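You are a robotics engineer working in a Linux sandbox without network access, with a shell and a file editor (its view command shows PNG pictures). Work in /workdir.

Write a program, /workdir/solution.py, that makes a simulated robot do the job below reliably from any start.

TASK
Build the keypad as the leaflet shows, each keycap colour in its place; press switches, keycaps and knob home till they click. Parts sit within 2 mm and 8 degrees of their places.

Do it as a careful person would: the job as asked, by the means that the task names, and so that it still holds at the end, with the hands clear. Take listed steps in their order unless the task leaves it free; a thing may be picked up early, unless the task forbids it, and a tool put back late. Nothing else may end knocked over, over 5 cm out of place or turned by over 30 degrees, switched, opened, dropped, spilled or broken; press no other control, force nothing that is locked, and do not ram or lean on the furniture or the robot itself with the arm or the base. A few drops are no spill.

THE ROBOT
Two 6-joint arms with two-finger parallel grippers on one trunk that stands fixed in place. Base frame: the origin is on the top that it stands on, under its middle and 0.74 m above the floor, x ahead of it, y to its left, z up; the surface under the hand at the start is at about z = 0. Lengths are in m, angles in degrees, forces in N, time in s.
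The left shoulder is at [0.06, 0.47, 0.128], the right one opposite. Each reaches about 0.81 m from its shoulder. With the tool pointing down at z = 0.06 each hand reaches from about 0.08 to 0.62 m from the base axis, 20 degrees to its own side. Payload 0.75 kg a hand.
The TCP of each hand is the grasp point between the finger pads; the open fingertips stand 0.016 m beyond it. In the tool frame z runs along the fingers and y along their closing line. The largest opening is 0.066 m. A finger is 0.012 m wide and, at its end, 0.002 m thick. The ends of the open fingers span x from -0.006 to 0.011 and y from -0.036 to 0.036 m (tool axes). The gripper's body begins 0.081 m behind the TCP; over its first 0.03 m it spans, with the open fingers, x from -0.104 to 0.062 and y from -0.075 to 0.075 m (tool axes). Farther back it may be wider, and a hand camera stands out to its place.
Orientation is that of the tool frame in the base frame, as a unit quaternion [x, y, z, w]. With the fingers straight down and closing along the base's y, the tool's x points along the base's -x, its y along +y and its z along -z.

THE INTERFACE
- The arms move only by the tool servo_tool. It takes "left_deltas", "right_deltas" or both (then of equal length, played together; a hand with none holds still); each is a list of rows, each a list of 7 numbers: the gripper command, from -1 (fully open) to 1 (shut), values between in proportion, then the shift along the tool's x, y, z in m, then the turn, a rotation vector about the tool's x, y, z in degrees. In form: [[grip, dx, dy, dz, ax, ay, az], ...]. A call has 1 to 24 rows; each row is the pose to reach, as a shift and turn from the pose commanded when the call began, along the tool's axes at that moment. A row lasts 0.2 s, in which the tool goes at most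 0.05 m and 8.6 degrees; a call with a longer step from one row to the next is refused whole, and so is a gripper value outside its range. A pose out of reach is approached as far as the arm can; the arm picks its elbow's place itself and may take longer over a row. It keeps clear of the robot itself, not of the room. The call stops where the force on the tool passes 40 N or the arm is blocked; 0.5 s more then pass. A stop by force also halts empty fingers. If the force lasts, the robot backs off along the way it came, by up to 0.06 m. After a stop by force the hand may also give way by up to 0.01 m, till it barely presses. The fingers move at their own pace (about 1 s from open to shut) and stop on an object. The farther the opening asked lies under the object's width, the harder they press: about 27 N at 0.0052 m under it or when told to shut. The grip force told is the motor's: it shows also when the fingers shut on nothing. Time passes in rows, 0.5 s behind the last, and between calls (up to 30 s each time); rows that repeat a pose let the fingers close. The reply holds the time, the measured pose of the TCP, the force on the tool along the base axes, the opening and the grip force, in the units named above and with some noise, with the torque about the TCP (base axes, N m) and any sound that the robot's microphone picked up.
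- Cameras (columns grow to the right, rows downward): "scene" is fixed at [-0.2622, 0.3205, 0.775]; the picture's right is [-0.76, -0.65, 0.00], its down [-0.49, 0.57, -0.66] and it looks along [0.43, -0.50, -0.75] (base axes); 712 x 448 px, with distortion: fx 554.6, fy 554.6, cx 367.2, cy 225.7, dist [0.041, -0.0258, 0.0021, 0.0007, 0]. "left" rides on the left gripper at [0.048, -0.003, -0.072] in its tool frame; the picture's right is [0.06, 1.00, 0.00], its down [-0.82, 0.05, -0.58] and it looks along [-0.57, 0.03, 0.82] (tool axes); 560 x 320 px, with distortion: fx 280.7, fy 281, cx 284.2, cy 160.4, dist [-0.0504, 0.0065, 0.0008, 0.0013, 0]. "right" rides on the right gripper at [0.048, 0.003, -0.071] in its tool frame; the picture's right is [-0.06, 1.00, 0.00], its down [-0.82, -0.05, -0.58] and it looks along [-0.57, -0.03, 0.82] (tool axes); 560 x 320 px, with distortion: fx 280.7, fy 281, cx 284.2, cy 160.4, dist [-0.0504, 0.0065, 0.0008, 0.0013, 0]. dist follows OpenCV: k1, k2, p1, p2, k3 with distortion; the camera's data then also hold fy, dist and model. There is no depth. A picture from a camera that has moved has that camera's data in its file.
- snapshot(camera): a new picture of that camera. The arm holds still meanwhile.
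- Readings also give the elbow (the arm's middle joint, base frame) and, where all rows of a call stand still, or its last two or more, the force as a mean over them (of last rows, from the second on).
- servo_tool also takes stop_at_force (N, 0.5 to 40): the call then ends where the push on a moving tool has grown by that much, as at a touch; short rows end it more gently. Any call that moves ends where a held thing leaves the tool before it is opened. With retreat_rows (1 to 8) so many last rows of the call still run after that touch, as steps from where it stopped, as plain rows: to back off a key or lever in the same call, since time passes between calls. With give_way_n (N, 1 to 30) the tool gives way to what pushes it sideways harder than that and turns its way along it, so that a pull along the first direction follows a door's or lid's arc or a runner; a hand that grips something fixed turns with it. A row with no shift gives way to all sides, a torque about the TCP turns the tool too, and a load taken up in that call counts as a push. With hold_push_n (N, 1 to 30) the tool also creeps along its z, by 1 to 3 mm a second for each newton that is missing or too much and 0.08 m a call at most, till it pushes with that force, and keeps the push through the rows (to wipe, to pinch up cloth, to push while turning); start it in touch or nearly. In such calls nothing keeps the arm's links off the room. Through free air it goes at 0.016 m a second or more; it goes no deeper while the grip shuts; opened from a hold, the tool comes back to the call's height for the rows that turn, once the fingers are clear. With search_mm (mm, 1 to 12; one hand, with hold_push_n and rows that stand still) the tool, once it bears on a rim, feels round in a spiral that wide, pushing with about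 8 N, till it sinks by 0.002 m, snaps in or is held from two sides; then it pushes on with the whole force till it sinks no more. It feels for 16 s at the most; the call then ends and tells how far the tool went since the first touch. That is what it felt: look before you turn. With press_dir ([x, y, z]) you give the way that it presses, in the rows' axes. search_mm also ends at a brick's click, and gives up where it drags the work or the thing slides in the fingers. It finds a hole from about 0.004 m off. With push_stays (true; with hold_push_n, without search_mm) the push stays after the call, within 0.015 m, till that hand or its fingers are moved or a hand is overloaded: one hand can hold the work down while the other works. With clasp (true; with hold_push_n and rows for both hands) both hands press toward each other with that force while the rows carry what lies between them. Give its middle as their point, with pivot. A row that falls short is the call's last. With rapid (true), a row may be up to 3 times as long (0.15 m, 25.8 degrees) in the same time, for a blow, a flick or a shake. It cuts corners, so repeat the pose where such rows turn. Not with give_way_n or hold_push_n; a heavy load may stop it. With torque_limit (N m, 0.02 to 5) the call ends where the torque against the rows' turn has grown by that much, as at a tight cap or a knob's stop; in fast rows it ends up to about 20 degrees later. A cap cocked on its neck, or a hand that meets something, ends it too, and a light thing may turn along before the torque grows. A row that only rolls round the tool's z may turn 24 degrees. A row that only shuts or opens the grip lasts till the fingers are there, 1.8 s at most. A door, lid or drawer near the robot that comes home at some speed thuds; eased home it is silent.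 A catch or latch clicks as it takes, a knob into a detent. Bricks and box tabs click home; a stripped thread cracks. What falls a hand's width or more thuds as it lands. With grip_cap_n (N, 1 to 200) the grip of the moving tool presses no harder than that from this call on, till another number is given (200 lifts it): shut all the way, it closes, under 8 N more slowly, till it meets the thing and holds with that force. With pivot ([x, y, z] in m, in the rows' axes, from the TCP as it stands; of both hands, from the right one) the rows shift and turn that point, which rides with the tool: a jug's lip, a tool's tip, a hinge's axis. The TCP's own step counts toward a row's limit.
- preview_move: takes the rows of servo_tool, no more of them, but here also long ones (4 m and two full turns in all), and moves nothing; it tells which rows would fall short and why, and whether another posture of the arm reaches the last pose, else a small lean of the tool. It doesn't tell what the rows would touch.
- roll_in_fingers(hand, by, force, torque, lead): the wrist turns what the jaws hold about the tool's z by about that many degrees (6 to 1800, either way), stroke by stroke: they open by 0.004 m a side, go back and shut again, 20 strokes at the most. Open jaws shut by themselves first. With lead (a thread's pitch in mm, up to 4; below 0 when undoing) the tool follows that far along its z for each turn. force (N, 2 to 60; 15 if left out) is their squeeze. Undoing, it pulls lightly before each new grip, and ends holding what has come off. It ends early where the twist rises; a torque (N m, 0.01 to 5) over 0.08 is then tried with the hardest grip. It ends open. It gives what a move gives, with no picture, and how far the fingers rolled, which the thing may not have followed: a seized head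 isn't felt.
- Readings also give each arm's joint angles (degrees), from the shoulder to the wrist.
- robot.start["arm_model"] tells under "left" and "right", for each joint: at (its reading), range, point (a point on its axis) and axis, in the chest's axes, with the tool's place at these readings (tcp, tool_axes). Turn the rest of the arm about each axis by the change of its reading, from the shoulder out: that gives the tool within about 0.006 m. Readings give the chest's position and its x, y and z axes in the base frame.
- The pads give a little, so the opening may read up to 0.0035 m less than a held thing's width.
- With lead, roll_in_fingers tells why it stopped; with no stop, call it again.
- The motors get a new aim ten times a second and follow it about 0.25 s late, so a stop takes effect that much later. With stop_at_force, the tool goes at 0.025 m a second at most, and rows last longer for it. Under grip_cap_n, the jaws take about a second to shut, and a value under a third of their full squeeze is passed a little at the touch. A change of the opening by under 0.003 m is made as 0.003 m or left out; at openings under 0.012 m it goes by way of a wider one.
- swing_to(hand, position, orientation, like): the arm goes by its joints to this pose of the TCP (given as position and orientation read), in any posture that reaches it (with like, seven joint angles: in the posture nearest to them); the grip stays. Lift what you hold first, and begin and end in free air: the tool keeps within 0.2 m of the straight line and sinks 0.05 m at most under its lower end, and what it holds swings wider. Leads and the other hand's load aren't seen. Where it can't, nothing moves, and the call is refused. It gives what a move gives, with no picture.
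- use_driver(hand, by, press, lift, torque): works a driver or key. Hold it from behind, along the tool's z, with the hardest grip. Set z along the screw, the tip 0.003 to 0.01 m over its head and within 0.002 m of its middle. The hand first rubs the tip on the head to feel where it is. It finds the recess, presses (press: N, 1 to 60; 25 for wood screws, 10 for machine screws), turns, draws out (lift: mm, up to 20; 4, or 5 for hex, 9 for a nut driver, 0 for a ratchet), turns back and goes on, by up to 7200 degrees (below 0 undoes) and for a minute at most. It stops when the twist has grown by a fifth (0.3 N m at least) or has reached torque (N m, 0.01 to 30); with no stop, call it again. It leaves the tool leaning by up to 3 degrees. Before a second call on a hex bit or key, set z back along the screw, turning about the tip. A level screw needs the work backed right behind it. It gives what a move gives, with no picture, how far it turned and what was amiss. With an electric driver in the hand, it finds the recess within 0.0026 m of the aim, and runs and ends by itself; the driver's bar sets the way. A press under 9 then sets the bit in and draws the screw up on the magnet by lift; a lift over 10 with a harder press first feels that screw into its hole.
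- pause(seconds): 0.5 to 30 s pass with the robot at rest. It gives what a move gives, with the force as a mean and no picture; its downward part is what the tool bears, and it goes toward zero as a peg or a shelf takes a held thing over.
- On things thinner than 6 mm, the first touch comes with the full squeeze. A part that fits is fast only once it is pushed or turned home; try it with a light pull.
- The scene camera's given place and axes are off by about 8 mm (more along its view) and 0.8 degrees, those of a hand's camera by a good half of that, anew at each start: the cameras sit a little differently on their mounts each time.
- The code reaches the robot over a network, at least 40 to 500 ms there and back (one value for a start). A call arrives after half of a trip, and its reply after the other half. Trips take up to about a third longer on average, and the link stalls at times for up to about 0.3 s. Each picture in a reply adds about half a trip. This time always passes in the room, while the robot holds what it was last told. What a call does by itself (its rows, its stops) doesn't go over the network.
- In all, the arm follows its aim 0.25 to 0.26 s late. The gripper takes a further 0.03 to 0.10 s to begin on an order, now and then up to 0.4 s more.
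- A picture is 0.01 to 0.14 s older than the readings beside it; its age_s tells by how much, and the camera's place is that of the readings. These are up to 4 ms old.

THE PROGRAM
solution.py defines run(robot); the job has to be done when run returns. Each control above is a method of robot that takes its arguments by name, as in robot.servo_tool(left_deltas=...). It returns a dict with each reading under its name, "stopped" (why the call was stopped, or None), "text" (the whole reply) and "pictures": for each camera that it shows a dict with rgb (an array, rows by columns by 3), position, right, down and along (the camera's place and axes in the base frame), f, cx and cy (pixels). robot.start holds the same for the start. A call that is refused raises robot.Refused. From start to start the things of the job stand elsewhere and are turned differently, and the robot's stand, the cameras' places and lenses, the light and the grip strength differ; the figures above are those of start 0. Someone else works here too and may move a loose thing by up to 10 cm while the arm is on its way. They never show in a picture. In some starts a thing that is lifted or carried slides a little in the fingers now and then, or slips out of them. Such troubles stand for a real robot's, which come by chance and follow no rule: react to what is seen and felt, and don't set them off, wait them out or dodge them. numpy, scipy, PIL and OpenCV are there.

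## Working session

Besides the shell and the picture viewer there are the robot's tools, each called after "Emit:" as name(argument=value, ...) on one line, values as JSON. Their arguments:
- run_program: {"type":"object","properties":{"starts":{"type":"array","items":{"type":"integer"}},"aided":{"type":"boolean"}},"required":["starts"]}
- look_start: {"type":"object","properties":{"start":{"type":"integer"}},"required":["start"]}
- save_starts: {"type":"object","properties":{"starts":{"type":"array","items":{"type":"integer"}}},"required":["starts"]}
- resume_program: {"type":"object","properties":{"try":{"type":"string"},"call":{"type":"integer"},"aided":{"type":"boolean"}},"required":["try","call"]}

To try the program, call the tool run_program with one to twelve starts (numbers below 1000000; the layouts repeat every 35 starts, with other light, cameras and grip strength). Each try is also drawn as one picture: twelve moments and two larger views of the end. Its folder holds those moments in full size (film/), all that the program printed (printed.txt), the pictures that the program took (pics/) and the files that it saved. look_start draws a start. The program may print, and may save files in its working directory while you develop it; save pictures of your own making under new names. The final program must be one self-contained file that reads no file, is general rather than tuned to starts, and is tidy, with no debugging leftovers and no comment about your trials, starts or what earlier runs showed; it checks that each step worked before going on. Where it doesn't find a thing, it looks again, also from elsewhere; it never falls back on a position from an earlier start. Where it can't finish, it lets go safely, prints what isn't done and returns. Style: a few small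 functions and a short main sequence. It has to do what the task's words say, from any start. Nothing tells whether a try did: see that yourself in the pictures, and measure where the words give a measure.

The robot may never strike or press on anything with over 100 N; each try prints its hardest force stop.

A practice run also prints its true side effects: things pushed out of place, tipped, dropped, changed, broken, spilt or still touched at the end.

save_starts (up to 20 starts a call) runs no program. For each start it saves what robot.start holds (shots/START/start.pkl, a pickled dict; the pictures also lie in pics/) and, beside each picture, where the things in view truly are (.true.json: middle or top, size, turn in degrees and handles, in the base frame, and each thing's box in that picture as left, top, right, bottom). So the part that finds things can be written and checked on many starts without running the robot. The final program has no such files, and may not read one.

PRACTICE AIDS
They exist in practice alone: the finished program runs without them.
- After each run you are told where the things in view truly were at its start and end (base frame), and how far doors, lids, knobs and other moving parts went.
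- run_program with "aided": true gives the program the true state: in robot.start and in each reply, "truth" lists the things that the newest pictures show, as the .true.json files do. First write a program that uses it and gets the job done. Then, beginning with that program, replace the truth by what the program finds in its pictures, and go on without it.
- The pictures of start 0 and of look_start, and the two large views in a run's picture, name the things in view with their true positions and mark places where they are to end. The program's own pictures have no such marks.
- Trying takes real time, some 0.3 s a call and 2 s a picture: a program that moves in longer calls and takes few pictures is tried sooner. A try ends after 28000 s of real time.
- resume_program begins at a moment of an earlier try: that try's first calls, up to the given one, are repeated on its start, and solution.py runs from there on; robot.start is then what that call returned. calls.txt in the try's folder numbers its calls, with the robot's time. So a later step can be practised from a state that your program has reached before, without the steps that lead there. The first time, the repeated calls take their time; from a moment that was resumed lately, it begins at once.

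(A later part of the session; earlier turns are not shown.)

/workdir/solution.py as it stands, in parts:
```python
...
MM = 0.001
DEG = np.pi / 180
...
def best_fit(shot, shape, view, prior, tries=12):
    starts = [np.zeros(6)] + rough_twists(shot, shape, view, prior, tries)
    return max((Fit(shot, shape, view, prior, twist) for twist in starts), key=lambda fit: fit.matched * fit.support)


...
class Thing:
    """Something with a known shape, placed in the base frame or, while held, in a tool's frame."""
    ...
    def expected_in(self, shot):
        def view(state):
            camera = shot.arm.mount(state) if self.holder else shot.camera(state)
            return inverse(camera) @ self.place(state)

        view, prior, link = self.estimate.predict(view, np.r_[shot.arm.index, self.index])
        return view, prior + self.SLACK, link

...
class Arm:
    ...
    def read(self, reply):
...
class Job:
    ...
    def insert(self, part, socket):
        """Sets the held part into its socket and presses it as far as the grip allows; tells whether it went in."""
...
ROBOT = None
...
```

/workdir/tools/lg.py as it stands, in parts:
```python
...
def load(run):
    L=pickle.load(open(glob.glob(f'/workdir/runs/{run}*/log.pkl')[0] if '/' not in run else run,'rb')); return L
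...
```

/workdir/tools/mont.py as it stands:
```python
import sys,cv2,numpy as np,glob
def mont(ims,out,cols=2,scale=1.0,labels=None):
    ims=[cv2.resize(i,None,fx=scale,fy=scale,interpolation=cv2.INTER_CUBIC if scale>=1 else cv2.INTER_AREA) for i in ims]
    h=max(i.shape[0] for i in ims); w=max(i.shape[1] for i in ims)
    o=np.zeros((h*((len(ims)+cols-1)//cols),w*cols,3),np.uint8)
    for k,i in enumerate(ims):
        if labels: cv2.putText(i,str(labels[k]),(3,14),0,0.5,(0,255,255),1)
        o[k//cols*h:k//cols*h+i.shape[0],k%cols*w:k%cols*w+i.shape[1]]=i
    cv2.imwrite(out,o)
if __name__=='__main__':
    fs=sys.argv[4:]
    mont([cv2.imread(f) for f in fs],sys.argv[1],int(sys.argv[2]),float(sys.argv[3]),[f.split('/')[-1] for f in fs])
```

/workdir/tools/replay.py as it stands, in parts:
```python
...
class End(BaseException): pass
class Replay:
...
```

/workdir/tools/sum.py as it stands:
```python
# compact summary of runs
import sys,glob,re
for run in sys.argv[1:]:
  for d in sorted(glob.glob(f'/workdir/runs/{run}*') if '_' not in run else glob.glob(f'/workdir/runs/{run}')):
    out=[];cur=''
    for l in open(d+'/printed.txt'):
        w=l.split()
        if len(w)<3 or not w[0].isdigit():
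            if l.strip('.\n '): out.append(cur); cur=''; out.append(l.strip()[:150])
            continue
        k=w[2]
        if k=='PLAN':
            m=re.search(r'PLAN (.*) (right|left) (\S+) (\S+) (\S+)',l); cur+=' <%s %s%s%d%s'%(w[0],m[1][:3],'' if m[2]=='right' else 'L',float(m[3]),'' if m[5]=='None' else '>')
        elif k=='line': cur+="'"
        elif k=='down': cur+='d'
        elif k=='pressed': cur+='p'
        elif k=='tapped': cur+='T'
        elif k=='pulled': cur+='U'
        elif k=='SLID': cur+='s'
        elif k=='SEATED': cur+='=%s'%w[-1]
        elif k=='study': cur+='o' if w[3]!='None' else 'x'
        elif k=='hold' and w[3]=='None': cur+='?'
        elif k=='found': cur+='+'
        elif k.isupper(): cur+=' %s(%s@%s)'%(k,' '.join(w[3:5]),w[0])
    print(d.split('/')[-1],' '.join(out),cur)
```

Emit:
run_program(starts=[15,16,18,19,8,23])

```text
start 15: the program ran to its end; ended at 601 s after 455 calls; force stops 0; side effects: none; picture: runs/030_start15/film.png
truly, at the start (base frame, m): keypad case middle [0.388, -0.211, 0.016], turned 96.0 degrees; key switch middle [0.31, -0.203, 0.008], turned 74.0 degrees; red keycap middle [0.383, -0.399, 0.005], turned -7.0 degrees; key switch middle [0.258, -0.161, 0.008], turned -51.0 degrees; yellow keycap middle [0.17, -0.178, 0.005], turned -91.0 degrees; key switch middle [0.251, -0.214, 0.008], turned 75.0 degrees; green keycap middle [0.422, -0.337, 0.005], turned 14.0 degrees; key switch middle [0.466, -0.208, 0.008], turned -56.0 degrees; blue keycap middle [0.283, -0.406, 0.005], turned 121.0 degrees; key switch middle [0.117, 0.058, 0.008], turned 26.0 degrees; white keycap middle [0.368, -0.061, 0.005], turned -128.0 degrees; key switch middle [0.365, 0.023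, 0.008], turned -170.0 degrees; purple keycap middle [0.295, -0.248, 0.005], turned 30.0 degrees; volume knob middle [0.472, -0.01, 0.008], turned -137.0 degrees; red power module middle [0.273, 0.21, 0.008], turned -96.0 degrees; blue timer module middle [0.333, 0.21, 0.006], turned -82.0 degrees
truly, at the end (base frame, m): keypad case middle [0.388, -0.211, 0.016], turned 96.0 degrees; key switch middle [0.407, -0.205, 0.021], turned 96.0 degrees; red keycap middle [0.373, -0.259, 0.03], turned 6.0 degrees; key switch middle [0.37, -0.234, 0.021], turned 6.0 degrees; yellow keycap middle [0.37, -0.234, 0.03], turned -84.0 degrees; key switch middle [0.373, -0.259, 0.021], turned 6.0 degrees; green keycap middle [0.368, -0.209, 0.03], turned 96.0 degrees; key switch middle [0.368, -0.209, 0.021], turned 96.0 degrees; blue keycap middle [0.413, -0.255, 0.03], turned 96.0 degrees; key switch middle [0.41, -0.23, 0.021], turned -175.0 degrees; white keycap middle [0.41, -0.23, 0.03], turned -84.0 degrees; key switch middle [0.413, -0.255, 0.021], turned -84.0 degrees; purple keycap middle [0.407, -0.205, 0.03], turned 96.0 degrees; volume knob middle [0.393, -0.168, 0.029], turned 35.0 degrees; clock base middle [0.303, 0.46, 0.024], turned -90.0 degrees; gold cover plate middle [0.423, 0.46, 0.014], turned -88.0 degrees
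................................................................................................................................................................................................................................................................................................................................................................................................................................................................................................................................................................................................................................................................................................................................................................................................................................................................................................................................................................................................................................................................................................................................................................................................................................................................................................................................................................................................................................................................................................................................................................................................................................................................................................................................................................................................................................................................................................................................................................................................................................................................................................................................................................................................................................................................................................................................................................................................................................................................................................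...................................................................................................

start 16: the program ran to its end; ended at 609 s after 477 calls; force stops 0; side effects: none; picture: runs/030_start16/film.png
truly, at the start (base frame, m): keypad case middle [0.372, -0.15, 0.016], turned 142.0 degrees; key switch middle [0.417, 0.016, 0.008], turned -17.0 degrees; red keycap middle [0.445, -0.426, 0.005], turned 85.0 degrees; key switch middle [0.149, 0.041, 0.008], turned 75.0 degrees; yellow keycap middle [0.27, -0.362, 0.005], turned 135.0 degrees; key switch middle [0.268, -0.089, 0.008], turned -9.0 degrees; green keycap middle [0.201, -0.407, 0.005], turned 81.0 degrees; key switch middle [0.281, -0.004, 0.008], turned -132.0 degrees; blue keycap middle [0.425, -0.251, 0.005], turned 140.0 degrees; key switch middle [0.342, 0.002, 0.008], turned 17.0 degrees; white keycap middle [0.268, -0.316, 0.005], turned 33.0 degrees; key switch middle [0.187, -0.11, 0.008], turned -97.0 degrees; purple keycap middle [0.286, -0.466, 0.005], turned 160.0 degrees; volume knob middle [0.36, -0.339, 0.008], turned -139.0 degrees; gold cover plate middle [0.423, 0.46, 0.014], turned -88.0 degrees; cover rest middle [0.423, 0.46, 0.006], turned -90.0 degrees
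truly, at the end (base frame, m): keypad case middle [0.31, -0.211, 0.016], turned 146.0 degrees; key switch middle [0.338, -0.206, 0.021], turned 146.0 degrees; red keycap middle [0.337, -0.253, 0.03], turned 56.0 degrees; yellow keycap middle [0.316, -0.239, 0.03], turned 56.0 degrees; key switch middle [0.337, -0.253, 0.021], turned -35.0 degrees; green keycap middle [0.295, -0.225, 0.03], turned 56.0 degrees; key switch middle [0.295, -0.225, 0.021], turned 146.0 degrees; blue keycap middle [0.359, -0.22, 0.03], turned 147.0 degrees; key switch middle [0.359, -0.22, 0.021], turned -35.0 degrees; white keycap middle [0.338, -0.206, 0.03], turned -34.0 degrees; key switch middle [0.316, -0.239, 0.021], turned 145.0 degrees; purple keycap middle [0.318, -0.192, 0.03], turned 147.0 degrees; volume knob middle [0.281, -0.179, 0.029], turned -112.0 degrees; gold cover plate middle [0.423, 0.46, 0.014], turned -88.0 degrees; cover rest middle [0.423, 0.46, 0.006], turned -90.0 degrees; round buzzer middle [0.333, 0.285, 0.006], turned -90.0 degrees
.........................................................................................................................................................................................................................................................................................................................................................................................................................................................................................................................................................................................................................................................................................................................................................................................................................................................................................................................................................................................................................................................................................................................................................................................................................................................................................................................................................................................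..........................................................................................................................................................................................................................................................................................................................................................................................................................................................................................................................................................................................................................................................................................................................................................................................................................................................................................................................................................................................................................................................................................................................................................................................................

start 18: the program ran to its end; ended at 771 s after 530 calls; force stops 0; side effects: none; picture: runs/030_start18/film.png
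truly, at the start (base frame, m): keypad case middle [0.301, -0.055, 0.016], turned 99.0 degrees; key switch middle [0.283, -0.219, 0.008], turned 15.0 degrees; red keycap middle [0.197, -0.108, 0.005], turned 4.0 degrees; key switch middle [0.167, 0.128, 0.008], turned 123.0 degrees; yellow keycap middle [0.327, 0.095, 0.005], turned -130.0 degrees; key switch middle [0.278, 0.112, 0.008], turned 59.0 degrees; green keycap middle [0.434, -0.029, 0.005], turned 31.0 degrees; key switch middle [0.346, -0.346, 0.008], turned 119.0 degrees; blue keycap middle [0.433, -0.432, 0.005], turned -169.0 degrees; key switch middle [0.248, -0.241, 0.008], turned -13.0 degrees; white keycap middle [0.358, -0.263, 0.005], turned 28.0 degrees; key switch middle [0.209, 0.173, 0.008], turned 64.0 degrees; purple keycap middle [0.238, -0.35, 0.005], turned -140.0 degrees; volume knob middle [0.187, -0.176, 0.008], turned -39.0 degrees; red power module middle [0.273, 0.26, 0.008], turned -96.0 degrees; blue timer module middle [0.333, 0.26, 0.006], turned -82.0 degrees
truly, at the end (base frame, m): keypad case middle [0.301, -0.054, 0.016], turned 99.0 degrees; key switch middle [0.285, -0.078, 0.021], turned 99.0 degrees; red keycap middle [0.289, -0.103, 0.03], turned 9.0 degrees; yellow keycap middle [0.285, -0.078, 0.03], turned 99.0 degrees; key switch middle [0.324, -0.072, 0.021], turned -171.0 degrees; green keycap middle [0.281, -0.054, 0.03], turned -81.0 degrees; key switch middle [0.289, -0.103, 0.021], turned -171.0 degrees; blue keycap middle [0.328, -0.096, 0.03], turned -170.0 degrees; key switch middle [0.281, -0.054, 0.021], turned 10.0 degrees; white keycap middle [0.324, -0.072, 0.03], turned 99.0 degrees; key switch middle [0.32, -0.047, 0.021], turned -80.0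 degrees; purple keycap middle [0.32, -0.047, 0.03], turned -81.0 degrees; volume knob middle [0.304, -0.011, 0.029], turned -48.0 degrees; clock base middle [0.303, 0.51, 0.024], turned -90.0 degrees; round buzzer middle [0.333, 0.335, 0.006], turned -90.0 degrees; black sleeve middle [0.388, 0.335, 0.01], turned 90.0 degrees
.......................................................................................................................................................................................................................................................................................................................................................................................................................................................................................................................................................................................................................................................................................................................................................................................................................................................................................................................................................................................................................................................................................................................................................................................................................................................................................................................................................................................................................................................................................................................................................................................................................................................................................................................................................................................................................................................................................................................................................................................................................................................................................................................................................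............................................................................................................................................................................................................................................................................................................................................................................................................................................

start 19: the program ran to its end; ended at 940 s after 620 calls; force stops 0; side effects: none; picture: runs/030_start19/film.png
truly, at the start (base frame, m): keypad case middle [0.288, -0.123, 0.016], turned 84.0 degrees; key switch middle [0.326, -0.317, 0.008], turned 44.0 degrees; red keycap middle [0.373, -0.168, 0.005], turned -107.0 degrees; key switch middle [0.178, -0.034, 0.008], turned -162.0 degrees; yellow keycap middle [0.384, -0.313, 0.005], turned 15.0 degrees; key switch middle [0.425, -0.085, 0.008], turned -44.0 degrees; green keycap middle [0.414, -0.227, 0.005], turned -78.0 degrees; key switch middle [0.147, -0.103, 0.008], turned -101.0 degrees; blue keycap middle [0.143, -0.141, 0.005], turned 50.0 degrees; key switch middle [0.397, 0.073, 0.008], turned 6.0 degrees; white keycap middle [0.235, -0.274, 0.005], turned 97.0 degrees; key switch middle [0.342, -0.266, 0.008], turned 173.0 degrees; purple keycap middle [0.27, -0.34, 0.005], turned 5.0 degrees; volume knob middle [0.411, -0.429, 0.008], turned 2.0 degrees; red power module middle [0.273, 0.26, 0.008], turned -96.0 degrees; blue timer module middle [0.333, 0.26, 0.006], turned -82.0 degrees
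truly, at the end (base frame, m): keypad case middle [0.288, -0.123, 0.016], turned 84.0 degrees; red keycap middle [0.264, -0.167, 0.03], turned -96.0 degrees; yellow keycap middle [0.266, -0.142, 0.03], turned 84.0 degrees; green keycap middle [0.269, -0.117, 0.03], turned -6.0 degrees; blue keycap middle [0.303, -0.171, 0.03], turned 174.0 degrees; key switch middle [0.306, -0.146, 0.021], turned 174.0 degrees; white keycap middle [0.306, -0.146, 0.03], turned 85.0 degrees; purple keycap middle [0.308, -0.121, 0.03], turned 84.0 degrees; volume knob middle [0.411, -0.429, 0.008], turned 2.0 degrees; clock base middle [0.303, 0.51, 0.024], turned -90.0 degrees; round buzzer middle [0.333, 0.335, 0.006], turned -90.0 degrees; gold cover plate middle [0.423, 0.51, 0.014], turned -88.0 degrees; black sleeve middle [0.388, 0.335, 0.01], turned 90.0 degrees; cover rest middle [0.423, 0.51, 0.006], turned -90.0 degrees; controller chip middle [0.273, 0.335, 0.004], turned -85.0 degrees; brass thumb nut middle [0.445, 0.33, 0.007], turned -90.0 degrees
.......................................................................................................................................................................................................................................................................................................................................................................................................................................................................................................................................................................................................................................................................................................................................................................................................................................................................................................................................................................................................................................................................................................................................................................................................................................................................................................................................................................................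............................................................................................................................................................................................................................................................................................................................................................................................................................................................................................................................................................................................................................................................................................................................................................................................................................................................................................................................................................................................................................................................................................................................................................................................................

start 8: the program ran to its end; ended at 679 s after 534 calls; force stops 0; side effects: none; picture: runs/030_start8/film.png
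truly, at the start (base frame, m): keypad case middle [0.27, -0.119, 0.016], turned 11.0 degrees; key switch middle [0.405, -0.135, 0.008], turned 125.0 degrees; red keycap middle [0.146, -0.15, 0.005], turned -146.0 degrees; key switch middle [0.41, -0.077, 0.008], turned 125.0 degrees; yellow keycap middle [0.311, -0.44, 0.005], turned 119.0 degrees; key switch middle [0.382, -0.015, 0.008], turned -92.0 degrees; green keycap middle [0.405, -0.374, 0.005], turned 47.0 degrees; key switch middle [0.368, -0.054, 0.008], turned -8.0 degrees; blue keycap middle [0.179, -0.529, 0.005], turned -14.0 degrees; key switch middle [0.35, -0.253, 0.008], turned 85.0 degrees; white keycap middle [0.309, -0.275, 0.005], turned -77.0 degrees; key switch middle [0.29, 0.033, 0.008], turned -118.0 degrees; purple keycap middle [0.111, -0.103, 0.005], turned 31.0 degrees; volume knob middle [0.21, -0.241, 0.008], turned -31.0 degrees; clock leaflet middle [0.567, 0.46, 0.133], turned -90.0 degrees; gold cover plate middle [0.373, 0.46, 0.014], turned -88.0 degrees
truly, at the end (base frame, m): keypad case middle [0.27, -0.119, 0.016], turned 11.0 degrees; red keycap middle [0.221, -0.108, 0.03], turned -79.0 degrees; yellow keycap middle [0.245, -0.104, 0.03], turned 101.0 degrees; green keycap middle [0.27, -0.099, 0.03], turned 11.0 degrees; blue keycap middle [0.228, -0.148, 0.03], turned 101.0 degrees; white keycap middle [0.253, -0.143, 0.03], turned -79.0 degrees; purple keycap middle [0.277, -0.138, 0.03], turned 11.0 degrees; volume knob middle [0.313, -0.121, 0.029], turned 102.0 degrees; gold cover plate middle [0.373, 0.46, 0.014], turned -88.0 degrees; cover rest middle [0.373, 0.46, 0.006], turned -90.0 degrees; black sleeve middle [0.338, 0.285, 0.01], turned 90.0 degrees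; round buzzer middle [0.283, 0.285, 0.006], turned -90.0 degrees; brass thumb nut middle [0.395, 0.28, 0.007], turned -90.0 degrees; clock leaflet middle [0.567, 0.46, 0.133], turned -90.0 degrees; black sleeve middle [0.338, 0.23, 0.01], turned 90.0 degrees; brass thumb nut middle [0.395, 0.22, 0.007], turned -90.0 degrees
.........................................................................................................................................................................................................................................................................................................................................................................................................................................................................................................................................................................................................................................................................................................................................................................................................................................................................................................................................................................................................................................................................................................................................................................................................................................................................................................................................................................................................................................................................................................................................................................................................................................................................................................................................................................................................................................................................................................................................................................................................................................................................................................................................................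..........................................................................................................................................................................................................................................................................................................................................................................................................................................

start 23: the program ran to its end; ended at 1168 s after 791 calls; force stops 6, the hardest at 45 N; side effects: none; picture: runs/030_start23/film.png
truly, at the start (base frame, m): keypad case middle [0.149, -0.255, 0.016], turned -19.0 degrees; key switch middle [0.299, -0.071, 0.008], turned -174.0 degrees; red keycap middle [0.255, -0.133, 0.005], turned 160.0 degrees; key switch middle [0.216, -0.05, 0.008], turned 127.0 degrees; yellow keycap middle [0.315, -0.379, 0.005], turned 8.0 degrees; key switch middle [0.27, 0.005, 0.008], turned -80.0 degrees; green keycap middle [0.127, -0.019, 0.005], turned 117.0 degrees; key switch middle [0.149, -0.075, 0.008], turned 161.0 degrees; blue keycap middle [0.136, -0.358, 0.005], turned 95.0 degrees; key switch middle [0.26, 0.13, 0.008], turned -39.0 degrees; white keycap middle [0.21, -0.126, 0.005], turned -90.0 degrees; key switch middle [0.162, -0.149, 0.008], turned 62.0 degrees; purple keycap middle [0.291, -0.312, 0.005], turned -95.0 degrees; volume knob middle [0.426, -0.348, 0.008], turned 118.0 degrees; clock leaflet middle [0.517, 0.51, 0.133], turned -90.0 degrees; brass thumb nut middle [0.345, 0.33, 0.007], turned -90.0 degrees
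truly, at the end (base frame, m): keypad case middle [0.149, -0.257, 0.016], turned -18.0 degrees; red keycap middle [0.112, -0.224, 0.03], turned 73.0 degrees; key switch middle [0.253, -0.114, 0.007], turned -175.0 degrees; yellow keycap middle [0.135, -0.232, 0.03], turned -18.0 degrees; key switch middle [0.134, -0.271, 0.025], turned 12.0 degrees; green keycap middle [0.159, -0.239, 0.03], turned 73.0 degrees; blue keycap middle [0.099, -0.262, 0.03], turned -18.0 degrees; white keycap middle [0.21, -0.126, 0.005], turned -90.0 degrees; purple keycap middle [0.291, -0.312, 0.005], turned -95.0 degrees; volume knob middle [0.186, -0.28, 0.029], turned 91.0 degrees; black sleeve middle [0.288, 0.335, 0.01], turned 90.0 degrees; brass thumb nut middle [0.345, 0.33, 0.007], turned -90.0 degrees; clock leaflet middle [0.517, 0.51, 0.133], turned -90.0 degrees; black sleeve middle [0.288, 0.28, 0.01], turned 90.0 degrees; brass thumb nut middle [0.345, 0.27, 0.007], turned -90.0 degrees; blue timer module middle [0.233, 0.26, 0.006], turned -82.0 degrees
.................................................................................................................................................................................................................................................................................................................................................................................................................................................................................................................................................................................................................................................................................................................................................................................................................................................................................................................................................................................................................................................................................................................................................................................................................................................................................................................................................................................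..................................................................................................................................................................................................................................................................................................................................................................................................................................................................................................................................................................................................................................................................................................................................................................................................................................................................................................................................................................................................................................................................................................................................................................................................................
```

```bash
cd /workdir; python tools/sum.py 030
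```

```text
030_start15  oooo+++++++++++++ <67 swi0'''dp=1 <96 swi0'''dp=1 <125 swi0x LOST(switch@131) <131 swi0''dp=1 <158 swi-8''dp=1 <185 swi-35''''dp=1+ <226 swi0'''dp=1 <254 red0''dp=1 <280 yel0''dp=1 <307 gre0''dp=1 <334 blu0''dp=1 <362 whi0''dp=1 <389 pur0''dp=1 <416 kno-15'''dp=1
030_start16  xxxxxxoo+++++++++++++ <82 swi0''dp=1 <108 swi0''dp=1 <134 swi0'''dp=1 <163 swi0'''dp=1 <192 swi-8''''dp=1 <224 swi-15''dp=1 <250 red0'''dp=1 <279 yel0'''dp=1 <317 gre-8''''dp=1 <347 blu0''dp=1 <374 whi0''d'dp=1 <407 pur0''dp=1 <434 kno0''dsp'T=1
030_start18  oooo+++++++++++++ <67 swi0''d'''d'dp=1 <111 swi0'''dp=1 <140 swi0'''d=1 <165 swi-15'''dp=1 <195 swiL-8ooooo'''''d'd''dp=1 <275 swiL-8''''dp=1 <320 red0'''dp=1 <353 yel-15''dp=1 <380 gre-8''''dp=1 <411 blu0''dp=1 <438 whi0o''dp=1 <469 pur0''dp=1 <496 kno0''''dp=1
030_start19  oooo++++++++++++++ <68 swi0''''dp=1 <98 swi0''dp=1 <124 swi-8x LOST(switch@130) <130 swi-8''d''''dp=1 <170 swi0'''''d''''dp=1 <216 swi-22''dp=1++ <261 swi-8'''d'dp=1 <296 red0''dp=1 <323 yel0''dp=1 <349 gre0''''dp=1 <380 blu-8''dp=1 <406 whi0'''dp=1 <435 pur0''dp=1 <462 kno0x LOST(knob@468)+ <472 kno0x LOST(knob@478)+ <482 kno0x LOST(knob@488)+ <492 kno0x LOST(knob@498) STUCK(the knob@617)
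030_start23  oooo+++++++++++++ <67 swi-8'''dp=1 <96 swi0' SLIPPED(switch [@109) <109 swi-8'' SLIPPED(switch [@127) <127 swi8''dp=1 <158 swi0''dsp''''dp'T'U <224 swi-13> <232 swi-8''dp=1 <259 swi-22''dsp=1 STUCK(the switch@434) STUCK(the switch@574) <575 red-8' BLOCKED(@585) <585 red-8 BLOCKED(@595) <595 red-8 BLOCKED(@605) <605 red-8' BLOCKED(@617) <617 red-8' BLOCKED(@629) <629 red-8 BLOCKED(@639) <639 red-8'''d=1 <667 yel0''''dp=1 <697 gre-15'''dp=1 <734 blu-22''dp=1 <760 kno0''dp=1
030_start8  oooo++++++++++++ <67 swi0''d=1 <90 swi0''d=1 <113 swi0''dp=1 <139 swi0'''dp=1 <168 swi0'''dp=1 <196 swi0'''dp=1 <224 red0''''dp=1 <255 yel0'''dp=1 <283 gre0''dp=1+ <329 blu-8 BLOCKED(@335) <342 blu-15''''dp=1 <377 whi0'''dp=1 <406 pur-15'''dp=1 <435 kno0o LOST(knob@444)+ <448 kno0'''sd'sd'sd <486 kno40> <495 kno-8o'''dsp=1
```

```bash
cd /workdir && sed -n '/ 462 /,$p' runs/030_start19/printed.txt | cut -c1-200 | head -40; cat tools/lg.py | head -40
```

```text
 462  714.9 SEATED purple keycap 1
 462  714.9 PLAN knob right 0.00 0.45 None 0.00
 465  720.0 confirm None None None
 468  722.6 study None None [ 3.27 -0.95  0.67  1.6   2.49 -0.82  2.94 -1.14 -0.4 ]
 468  722.6 LOST knob
 471  726.7 found knob 0.40 [ 395.49 -405.05]
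 472  730.3 PLAN knob right 0.00 0.79 None 0.00
 475  734.2 confirm None None None
 478  736.8 study None None [ 3.27 -0.95  0.67  1.6   2.49 -0.82  2.94 -1.14 -0.4 ]
 478  736.8 LOST knob
 481  740.8 found knob 0.30 [ 395.69 -405.01]
 482  744.4 PLAN knob right 0.00 1.04 None 0.00
 485  748.4 confirm None None None
 488  751.0 study None None [ 3.27 -0.95  0.67  1.6   2.49 -0.82  2.94 -1.14 -0.4 ]
 488  751.0 LOST knob
 491  755.0 found knob 0.20 [ 395.97 -404.93]
 492  758.6 PLAN knob right 0.00 1.54 None 0.00
 495  762.6 confirm 0.61 [-0.15 -0.05  2.18] None
 498  765.8 study None None [ 3.27 -0.71  0.83  1.57  2.46 -0.81  2.9  -1.13 -0.4 ]
 498  765.8 LOST knob
 617  929.6 STUCK the knob was not found
........................................................................................................................................................................................................
import pickle,cv2,numpy as np,sys,glob
sys.path.insert(0,'/workdir/tools')
from mont import mont
def load(run):
    L=pickle.load(open(glob.glob(f'/workdir/runs/{run}*/log.pkl')[0] if '/' not in run else run,'rb')); return L
def rgb(p): return cv2.imdecode(p['rgb'],1) if p['rgb'].ndim<3 else p['rgb']
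def numbered(L):
    out={};n=0
    for name,k,r in L[1:]:
        if isinstance(r,tuple): continue
        n+=1; out[n]=(name,k,r)
    return out
def pic(N,n): return rgb(list(N[n][2]['pictures'].values())[0])[:,:,::-1].copy()
if __name__=='__main__':
    # run cols scale crop(x0,y0,x1,y1|all) numbers...
    N=numbered(load(sys.argv[1])); c=[0,0,800,500] if sys.argv[4]=='all' else list(map(int,sys.argv[4].split(','))); ns=[]
    for a in sys.argv[5:]:
        ns+=[n for n in range(int(a.split('-')[0]),int(a.split('-')[-1])+1) if n in N and N[n][0]=='snapshot']
    mont([pic(N,n)[c[1]:c[3],c[0]:c[2]].copy() for n in ns],'/workdir/out/m.png',int(sys.argv[2]),float(sys.argv[3]),ns)
```

```bash
cd /workdir && sed -n '/ 435 /,$p' runs/030_start8/printed.txt | cut -c1-160 | grep -v ' line ' | head -70
```

```text
 435  545.8 SEATED purple keycap 1
 435  545.8 PLAN knob right 0.00 0.41 None 0.00
 438  549.5 confirm 0.75 [-0.78  1.33  0.  ] None
 441  551.4 study 0.83 41 [-1.    0.01 -0.04 -0.68 -1.08  2.52 -0.32 -0.32 -0.02]
 444  553.3 confirm 0.69 [ 0.08 -0.22 -0.06] None
 444  553.3 LOST knob
 447  556.8 found knob 0.32 [ 217.48 -243.84]
 448  560.0 PLAN knob right 0.00 0.97 None 0.00
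 451  564.4 confirm 0.77 [-0.25 -0.25  0.09] knob
 453  566.7 confirm 0.61 [-0.26 -0.03  0.02] knob
 457  572.7 grasp [0.53 0.1  0.2 ] rpy [0.   0.23 0.12] 25.80
 459  574.1 hold 0.87 [ 0.11 -0.   -0.46] rpy [-0.02 -0.07 -0.  ] 25.80
 462  577.4 hold 0.83 [ 0.05  0.02 -0.3 ] rpy [ 0.01 -0.15 -0.  ] 25.80
 462  577.4 case 0.76 151 [-0.09  0.72  0.06]
 464  579.3 hold 0.76 [-0.    0.03 -0.17] rpy [ 0.05 -0.18 -0.  ] 25.20
 464  579.3 case 0.76 132 [-0.36 -0.16 -0.01]
 470  588.7 SLID 0.99 [-2.6   0.05  0.92] rpy [ 0.03 13.4  -0.16]
 470  588.7 hold 0.99 [-2.6   0.05  0.92] rpy [ 0.03 13.4  -0.16] 25.10
 470  588.7 case 0.83 148 [0.14 0.03 0.15]
 470  588.7 down [-1.19  0.44 28.48] [ 0.3 -0.3  6.8] 0 False
 473  591.8 hold 0.97 [-2.53  0.04  0.84] rpy [-0.11 13.22 -1.68] 25.10
 473  591.8 case 0.82 120 [-0.22  0.12  0.52]
 477  597.8 SLID 1.00 [-3.03  0.04  0.97] rpy [ 0.22 15.52  0.03]
 477  597.8 hold 1.00 [-3.03  0.04  0.97] rpy [ 0.22 15.52  0.03] 25.10
 477  597.8 case 0.80 136 [ 0.24 -0.26  0.1 ]
 477  597.8 down [-0.69  0.5  29.84] [-0.5 -1.   3.8] 0 False
 480  600.9 hold 0.97 [-2.92  0.05  0.8 ] rpy [ 0.27 15.71  0.34] 25.10
 480  600.9 case 0.88 146 [-0.04 -0.2   0.37]
 484  607.1 SLID 0.95 [-2.33  0.03  0.6 ] rpy [ 0.26 11.76  0.12]
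 484  607.1 hold 0.95 [-2.33  0.03  0.6 ] rpy [ 0.26 11.76  0.12] 24.90
 484  607.1 case 0.84 145 [ 0.1  -0.08 -0.18]
 484  607.1 down [ 0.36 -0.02 30.69] [-3.6 -3.7  9.2] 0 False
 486  610.2 PLAN knob right 40.51 3.58 [ 310. -220.    0.] rpy [0. 0. 0.] None
 490  620.4 hold 0.98 [-2.26  0.06  0.58] rpy [ 0.25 11.67 -0.21] 25.30
 492  624.8 rest [ 309.28 -219.74   -0.84] rpy [   0.07   -0.36 -165.32] [-3.3 -2.1  4.9]
 495  628.2 PLAN knob right -8.00 1.04 None 0.00
 499  635.6 confirm None None None
 502  637.7 study 0.83 44 [-0.99 -0.01 -0.02 -0.81 -1.07  2.36 -0.39 -0.26 -0.01]
 505  639.8 confirm 0.71 [ 0.05 -0.04  0.25] knob
 509  646.2 grasp [0.42 0.09 0.53] rpy [-0.    0.08 -0.06] 25.30
 511  647.6 hold 0.83 [-0.09 -0.   -0.25] rpy [-0.08  0.1  -0.  ] 25.30
 514  649.9 hold 0.93 [-0.07 -0.01 -0.34] rpy [-0.1   0.13 -0.  ] 25.30
 514  649.9 case 0.90 209 [-0.01  0.1  -0.55]
 516  651.5 hold 0.89 [-0.1  -0.02 -0.27] rpy [-0.11  0.14 -0.  ] 24.90
 516  651.5 case 0.87 186 [0.14 0.1  0.05]
 522  661.2 hold 0.88 [-0.14 -0.02 -0.18] rpy [-0.08  0.21 -0.  ] 24.90
 522  661.2 case 0.80 171 [-0.2  -0.04  0.41]
 522  661.2 down [-0.83  0.54 26.17] [-2.2 -2.4  1.5] 0 True
 523  663.2   push 8 [0.5 0.4 5.1] True
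 524  664.6   push 13 [ 1.9  3.5 14. ] True
 525  666.0   push 18 [ 1.5  2.5 16.8] True
 526  667.3   push 23 [ 3.1  5.3 17.8] True
 527  668.9   push 28 [ 4.4  6.1 28.6] True
 529  670.3 SLID 0.71 [0.23 0.06 7.14] rpy [0.28 0.44 0.08]
 529  670.3 hold 0.71 [0.23 0.06 7.14] rpy [0.28 0.44 0.08] 24.50
 529  670.3 case 0.76 144 [-0.07  0.14  0.23]
 529  670.3 pressed 1 [-0.92  0.52 20.87] True
 532  674.5 SEATED knob 1
................................................................................................................................................................
```

```bash
cd /workdir && python tools/lg.py 030_start19 3 1 all 463-478 && cp out/m.png out/m1.png && python tools/lg.py 030_start8 3 1 all 436-453 470
```

```text
(no output)
```

View /workdir/out/m1.png

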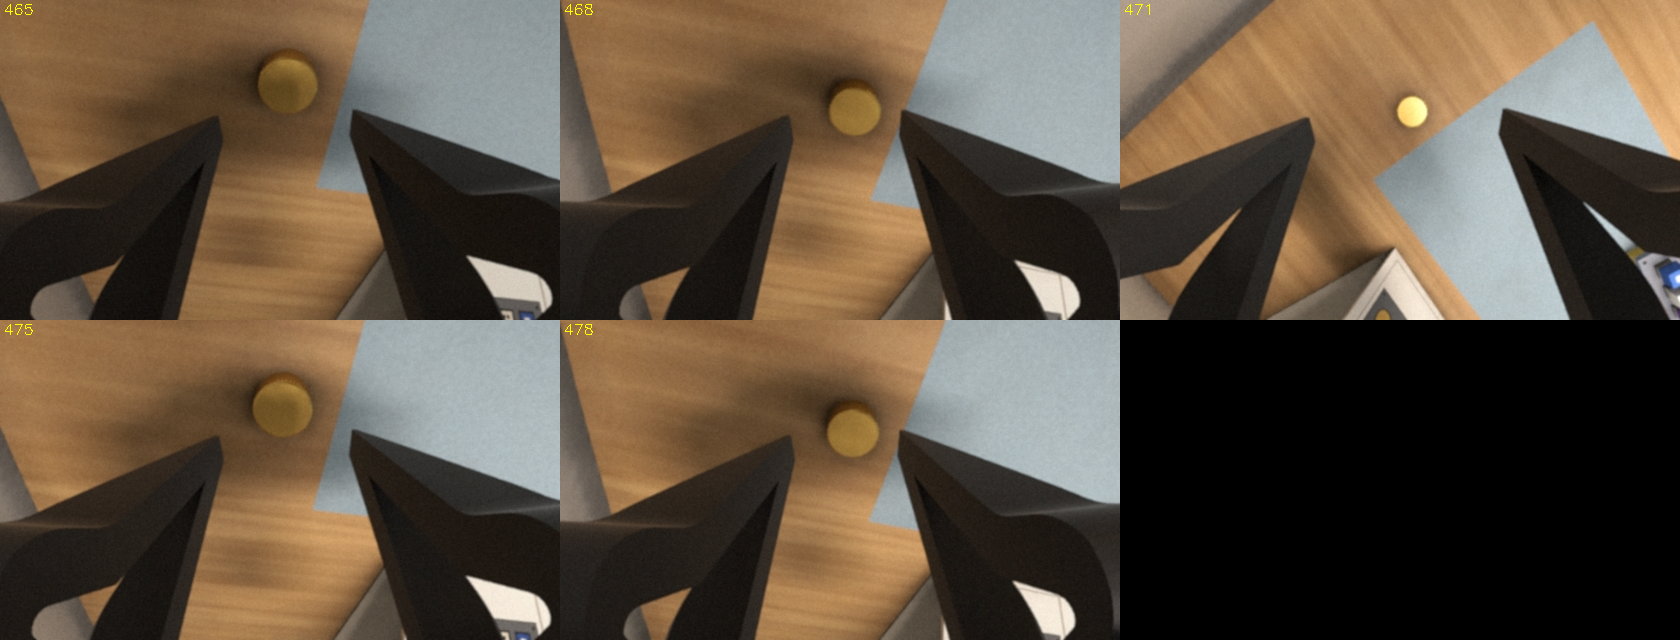

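View /workdir/out/m.png

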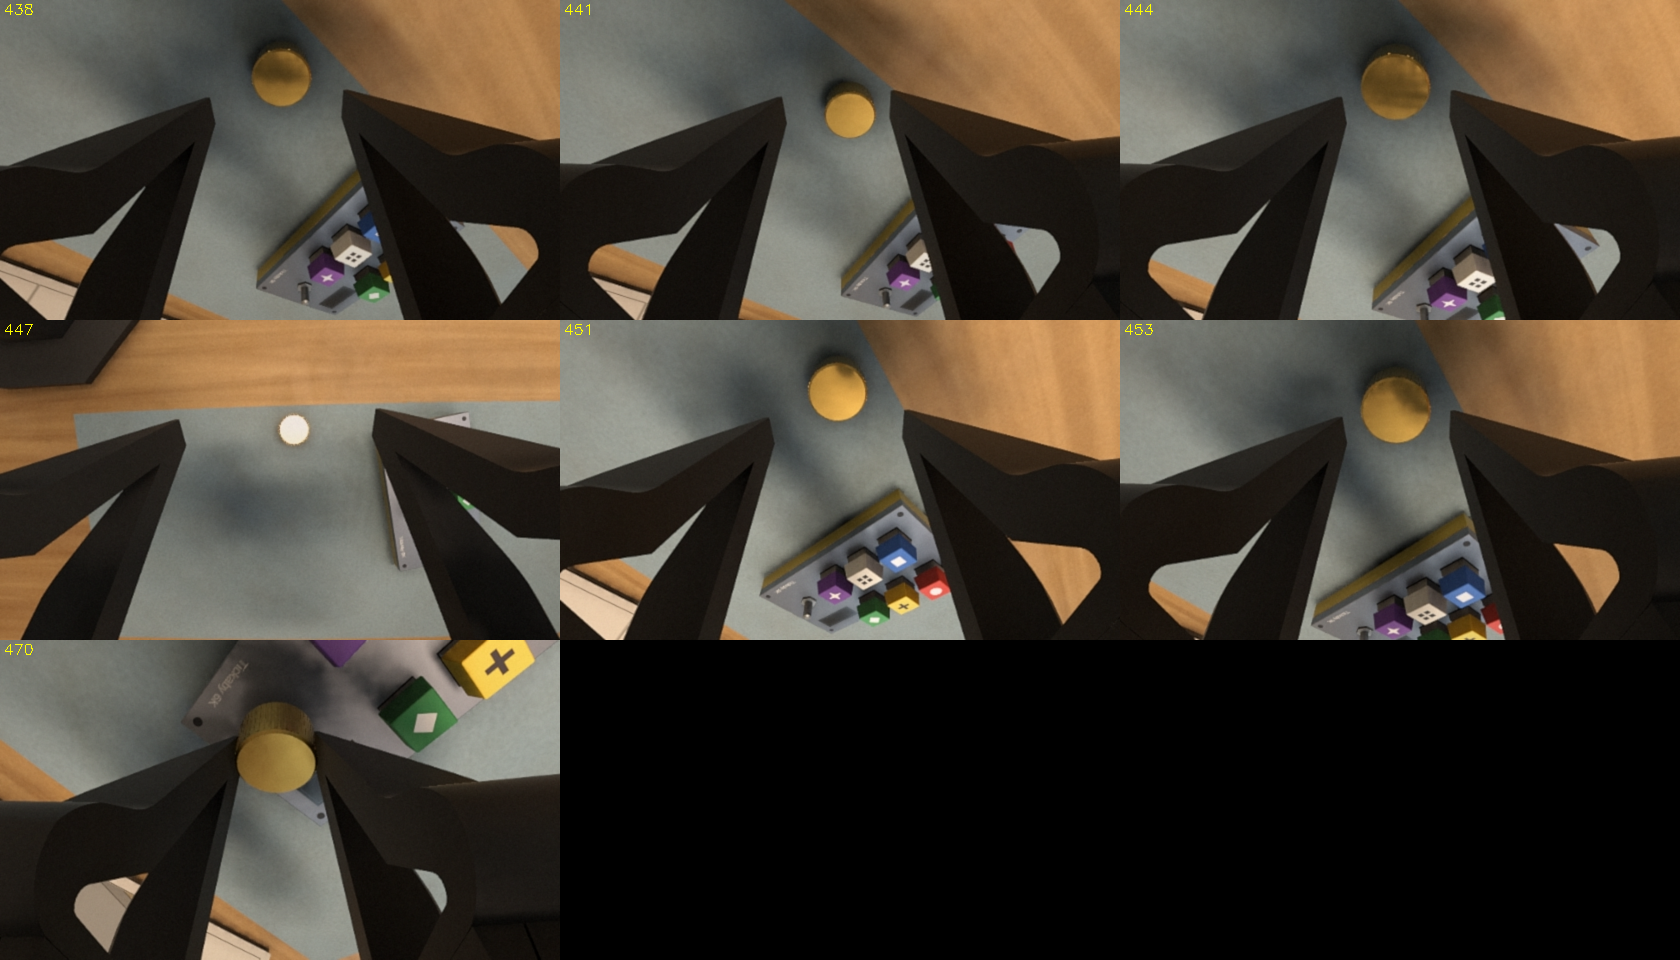

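```bash
cd /workdir && cat tools/replay.py; grep -E 'study|spot' runs/030_start19/printed.txt | cut -c1-150 | head -12;  grep -E 'found' runs/030_start19/printed.txt | cut -c1-150 | head -16
```

```text
# python tools/replay.py RUN  : feeds a logged run to solution.py
import sys,os; sys.path.insert(0,'/workdir/tools')
from lg import *
class End(BaseException): pass
class Replay:
    class Refused(Exception): pass
    def __init__(s,L,strict=False): s.L=L; s.start=L[0][2]; s.i=0
    def __getattr__(s,name):
        def call(**k):
            j=s.i+1
            if j>=len(s.L): raise End()
            if s.L[j][0]!=name:
                if name=='servo_tool' and s.i and s.L[s.i][0]=='servo_tool': return dict(s.L[s.i][2],text='')
                while j<len(s.L) and s.L[j][0]!=name: j+=1
                if j>=len(s.L): raise End()
                if j>s.i+2: print('** replay out of step at',s.i,name)
            s.i=j; r=s.L[j][2]
            if isinstance(r,tuple): raise s.Refused(r[1])
            return dict(r,pictures={n:dict(p,rgb=rgb(p)) for n,p in r.get('pictures',{}).items()})
        return call
if __name__=='__main__':
    L=load(sys.argv[1]); os.makedirs('/workdir/out/replay',exist_ok=True); os.chdir('/workdir/out/replay')
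    g={'__name__':'sol'}; exec(compile(open('/workdir/solution.py').read(),'/workdir/solution.py','exec'),g)
    try: g['run'](Replay(L))
    except End: print('end of log')
  48   70.6 spot case 309 [ 296.02 -113.58    0.  ] rpy [ 0.    0.   84.43]
  51   79.5 study 0.90 266 [-0.21 -0.31 -0.09  1.66  2.48 -0.81 -0.09 -0.13  0.09]
  54   84.4 study 0.87 254 [-0.38 -0.59  0.28  1.49  2.4  -0.83 -0.62 -1.06 -0.08]
  64   97.3 study 0.86 260 [-0.4  -0.41  0.05  1.58  2.49 -0.92 -0.44 -0.97 -0.01]
  67  101.9 study 0.93 283 [-0.43 -0.57  0.12  1.64  2.55 -0.91  0.62 -1.09  0.01]
  67  101.9 spot case 202 [ 292.8  -107.02    0.  ] rpy [ 0.    0.   84.79]
  67  101.9 spot case 147 [ 292.07 -113.93    0.  ] rpy [ 0.    0.   83.58]
 130  202.6 study None None [ 3.75 -0.6  -0.03  1.91  2.83 -1.08  5.98 -1.19 -0.6 ]
 468  722.6 study None None [ 3.27 -0.95  0.67  1.6   2.49 -0.82  2.94 -1.14 -0.4 ]
 478  736.8 study None None [ 3.27 -0.95  0.67  1.6   2.49 -0.82  2.94 -1.14 -0.4 ]
 488  751.0 study None None [ 3.27 -0.95  0.67  1.6   2.49 -0.82  2.94 -1.14 -0.4 ]
 498  765.8 study None None [ 3.27 -0.71  0.83  1.57  2.46 -0.81  2.9  -1.13 -0.4 ]
  67  101.9 found white keycap 1.46 [ 211.2  -257.54]
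  67  101.9 found red keycap 1.28 [ 343.48 -148.54]
  67  101.9 found purple keycap 1.22 [ 250.75 -322.25]
  67  101.9 found yellow keycap 1.18 [ 366.66 -288.05]
  67  101.9 found blue keycap 0.89 [ 112.43 -136.98]
  67  101.9 found switch 0.92 [ 114.87 -101.65]
  67  101.9 found switch 0.96 [ 303.72 -299.94]
  67  101.9 found switch 0.92 [ 319.87 -238.07]
  67  101.9 found switch 0.75 [140.   -28.08]
  67  101.9 found green keycap 0.66 [ 387.28 -203.65]
  67  101.9 found knob 0.72 [ 397.29 -406.37]
  67  101.9 found red keycap 0.61 [217.65 249.99]
  67  101.9 found switch 0.38 [389.72 -63.43]
  67  101.9 found switch 0.33 [346.98  86.14]
 254  399.4 found red keycap 0.30 [214.24 268.1 ]
 260  408.4 found switch 0.25 [129.64  25.8 ]
```

```bash
cd /workdir && cat > tools/rp.py <<'EOF'
# replay with hooks: python tools/rp.py RUN hookfile [solution]
import sys,os; sys.path.insert(0,'/workdir/tools')
from replay import *
L=load(sys.argv[1]); os.makedirs('/workdir/out/replay',exist_ok=True); hook=open(sys.argv[2]).read()
sol=sys.argv[3] if len(sys.argv)>3 else '/workdir/solution.py'; src=open(sol).read(); os.chdir('/workdir/out/replay')
g={'__name__':'sol','End':End}; exec(compile(src,sol,'exec'),g); exec(hook,g)
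g['Logged'].dump=lambda s: None
try: g['run'](Replay(L))
except End: print('end of log')
EOF
cat > /tmp/h1.py <<'EOF'
_obs=Thing.observe
def obs(s,shot,support=.6,tries=12):
    view,prior,link=s.expected_in(shot); fit=best_fit(shot,s.shape,view,prior,tries)
    r=_obs(s,shot,support,tries)
    if ROBOT.n>40 and (fit.matched>15): print('   obs',getattr(s,'name','case'),'%.2f'%fit.support,fit.matched,'mah %.1f'%(fit.twist@np.linalg.solve(prior,fit.twist)),fit.twist[:3]/MM,fit.twist[3:]/DEG,r is not None,s.estimate.mean[shot.arm.index[:9]]/DEG, shot.q/DEG)
    if ROBOT.n>80: raise End()
    return r
Thing.observe=obs
EOF
python tools/rp.py 030_start19 /tmp/h1.py | cut -c1-230 | grep -v found
```

```text
  48   70.6 spot case 309 [ 296.02 -113.58    0.  ] rpy [ 0.    0.   84.43]
   obs case 0.97 309 mah 3.0 [-0.03  0.03 -2.34] [-2.91 -0.7  -0.01] True [-0.24 -0.27 -0.13  1.66  2.36 -1.09 -0.06 -0.01 -0.24] [ 51.7    6.93  95.34  -3.41 102.44  -8.02]
   obs case 0.90 266 mah 0.3 [ 0.45 -1.11 -0.1 ] [-0.03 -0.14  0.06] True [-0.21 -0.31 -0.09  1.66  2.48 -0.81 -0.09 -0.13  0.09] [ 55.98  14.26  98.14  -2.23  66.44 -62.82]
  51   79.5 study 0.90 266 [-0.21 -0.31 -0.09  1.66  2.48 -0.81 -0.09 -0.13  0.09]
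   obs case 0.87 254 mah 3.1 [-0.3   0.77 -0.55] [ 0.14 -0.2  -0.04] True [-0.38 -0.59  0.28  1.49  2.4  -0.83 -0.62 -1.06 -0.08] [  57.24   18.18   91.94   -2.6    66.78 -141.99]
  54   84.4 study 0.87 254 [-0.38 -0.59  0.28  1.49  2.4  -0.83 -0.62 -1.06 -0.08]
   obs case 0.86 260 mah 3.5 [-0.65 -0.16  0.33] [-0.19 -0.01 -0.12] True [-0.4  -0.41  0.05  1.58  2.49 -0.92 -0.44 -0.97 -0.01] [ 60.15  17.56  93.22  -0.72  66.35 140.15]
  64   97.3 study 0.86 260 [-0.4  -0.41  0.05  1.58  2.49 -0.92 -0.44 -0.97 -0.01]
   obs case 0.93 283 mah 4.4 [ 0.14 -0.79 -0.45] [-0.16 -0.   -0.05] True [-0.43 -0.57  0.12  1.64  2.55 -0.91  0.62 -1.09  0.01] [60.24 13.21 99.57 -0.62 65.6  60.28]
  67  101.9 study 0.93 283 [-0.43 -0.57  0.12  1.64  2.55 -0.91  0.62 -1.09  0.01]
  67  101.9 spot case 202 [ 292.8  -107.02    0.  ] rpy [ 0.    0.   84.79]
  67  101.9 spot case 147 [ 292.07 -113.93    0.  ] rpy [ 0.    0.   83.58]
   obs case 0.71 20 mah 11.5 [-8.14 -1.85 -0.59] [0.16 0.22 0.05] True [-0.75 -1.8   1.63  1.83  2.27 -0.81  3.69 -0.56  0.19] [ -9.1  -15.33 121.06  21.48  59.73 122.62]
   obs case 0.55 42 mah 5.5 [ 0.36 -0.94  0.14] [-0.09 -0.12 -0.01] False [-0.75 -1.8   1.63  1.83  2.27 -0.81  3.69 -0.56  0.19] [19.16  4.91 98.28 25.7  74.75 92.78]
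   obs case 0.82 137 mah 39.2 [2.94 2.06 2.96] [-0.25 -0.12 -0.22] True [ 0.31 -0.86 -0.19  1.95  2.98 -1.3   8.93 -2.55 -0.01] [ 42.28  25.21  68.61  21.47  73.69 118.46]
   obs case 0.57 119 mah 10.4 [-0.56  1.25 -1.32] [0.16 0.03 0.01] False [ 0.31 -0.86 -0.19  1.95  2.98 -1.3   8.93 -2.55 -0.01] [ 74.28  36.88  48.24 -19.09 111.76 -50.14]
   obs case 0.98 311 mah 40.7 [2.68 1.84 1.51] [ 0.17 -0.62  0.06] False [ 0.31 -0.86 -0.19  1.95  2.98 -1.3   8.93 -2.55 -0.01] [ 51.7    6.93  95.34  -3.41 102.44  -8.02]
   obs case 0.98 122 mah 27.0 [3.97 0.48 2.34] [-0.16 -0.62 -0.02] True [ 2.8  -0.84 -0.02  1.84  3.14 -1.04  7.67 -0.45 -0.57] [ 73.12  -6.04 110.07   5.72  99.96  12.8 ]
   obs case 0.85 128 mah 48.9 [-2.25  1.77 -2.57] [0.17 0.19 0.01] False [ 2.8  -0.84 -0.02  1.84  3.14 -1.04  7.67 -0.45 -0.57] [ 73.67  23.08  71.49  20.21 100.22  54.75]
  67  101.9 leaflet 0.10 [484. -98.   0.] rpy [0. 0. 0.] 0.04
  67  101.9 wall 0.35 -562.00 98.00
  68  112.2 PLAN switch right 0.00 0.47 None 0.00
   obs switch 0.79 59 mah 7.9 [ 3.6  -3.17  2.14] [-0.06 -0.36  0.55] True [ 3.02 -0.6  -0.02  1.84  3.19 -1.02  6.82 -1.14 -0.57] [ 32.16  -0.67 125.08  -1.94  53.73 -10.64]
  71  115.9 confirm 0.79 [ 3.6  -3.17  2.14] switch
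   obs switch 0.87 74 mah 8.3 [-0.54 -0.21  1.61] [ 0.02 -0.27 -0.36] True [ 3.22 -0.38 -0.07  1.83  3.22 -1.    6.18 -1.54 -0.56] [ 31.93   1.96 126.3   -1.81  49.28 -10.99]
  73  118.0 confirm 0.87 [-0.54 -0.21  1.61] switch
  75  122.7 line [-1.1  -0.66 -2.23]
  77  126.5 line [0.98 0.93 1.2 ]
  79  130.1 line [ 0.44 -0.02  0.97]
  81  133.0 grasp [ 0.16 -1.2  -1.63] rpy [ 0.19 -0.23 -0.13] 14.00
   obs switch 0.88 47 mah 0.5 [ 0.13 -0.04 -0.17] [ 0.02  0.35 -0.08] True [ 3.22 -0.39 -0.06  1.83  3.22 -1.    6.18 -1.54 -0.57] [ 31.65   1.27 126.62  -2.04  49.07 -11.31]
......................................................................................................................................................................................................................................
end of log
```

```bash
cd /workdir && cat runs/02[37]*/printed.txt runs/030*/printed.txt | awk '$3=="case"{print $5}' | sort -n | awk '{a[NR]=$1} END{print NR, a[1],a[3],a[10],a[int(NR*.02)],a[int(NR*.1)],a[int(NR/2)]}'; cat runs/02[37]*/printed.txt runs/030*/printed.txt | awk '$3=="study"&&$4!="None"{print $5}' | sort -n | tr '\n' ' '; echo; grep -E 'study|spot' runs/030_start16/printed.txt | cut -c1-150 | head -20; for r in runs/030*; do grep study $r/printed.txt | tail -1 | cut -c1-120; done
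```

```text
1313 51 58 72 88 132 180
41 43 44 59 78 239 240 242 243 243 250 251 251 254 254 255 255 256 257 258 259 260 260 260 261 261 261 263 263 264 264 264 265 265 266 266 267 267 268 269 270 270 270 270 271 271 271 271 272 272 272 277 277 277 279 280 280 280 281 282 283 283 283 283 287 291 292 292 294 294 296 296 297 298 298 300 301 303 304 305 305 309 314 315 317 318 319 321 335 337 345 354 359 369 369 374 374 378 380 380 392 401 403 404 404 406 408 410 411 429 433 435 440 475 507 
  47   54.9 spot case 331 [ 386.97 -154.26    0.  ] rpy [  0.     0.   138.23]
  50   63.4 study None None [-0.37 -0.29 -0.14  2.95  0.52 -1.36 -0.18 -0.02 -0.03]
  53   67.5 study None None [-0.37 -0.29 -0.14  2.95  0.52 -1.36 -0.18 -0.02 -0.03]
  53   67.5 spot case 301 [ 387.89 -166.46    0.  ] rpy [  0.     0.   138.37]
  56   69.8 study None None [-0.74 -0.25 -0.49  2.88  0.33 -2.08  1.34  0.05  0.01]
  66   80.9 study None None [-0.74 -0.25 -0.49  2.88  0.33 -2.08  1.34  0.05  0.01]
  66   80.9 spot case 247 [ 373.38 -149.1     0.  ] rpy [  0.     0.   138.23]
  69   83.0 study None None [-0.92 -0.47 -0.12  2.36  0.39 -3.09 -0.54  0.19  0.5 ]
  72   87.1 study None None [-0.92 -0.47 -0.12  2.36  0.39 -3.09 -0.54  0.19  0.5 ]
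  75   90.6 spot case 294 [ 307.53 -209.58    0.  ] rpy [  0.     0.   145.57]
  78   93.6 study 0.91 280 [-0.94  0.23 -0.91  1.99  0.11 -4.62 -0.87  0.39 -0.04]
  81   97.6 study 0.91 294 [-1.17  0.28 -0.96  1.91  0.08 -4.7  -0.7  -0.04 -0.3 ]
 131  172.5 study None None [ 0.67  0.34 -0.71 -0.55  0.81 -0.45 -0.5  -0.94 -0.01]
  81   97.6 study 0.91 294 [-1.17  0.28 -0.96  1.91  0.08 -4.7  -0.7  -0.04 -0.3 ]
 444  644.7 study 0.93 78 [ 0.65  0.45 -0.42 -1.03 -0.96  1.16  0.09 -0.07  0.03]
 498  765.8 study None None [ 3.27 -0.71  0.83  1.57  2.46 -0.81  2.9  -1.13 -0.4 ]
  66   98.4 study 0.98 296 [ 0.59  0.36 -0.5  -0.61 -0.89 -1.6  -1.63 -0.13 -0.48]
 502  637.7 study 0.83 44 [-0.99 -0.01 -0.02 -0.81 -1.07  2.36 -0.39 -0.26 -0.01]
```

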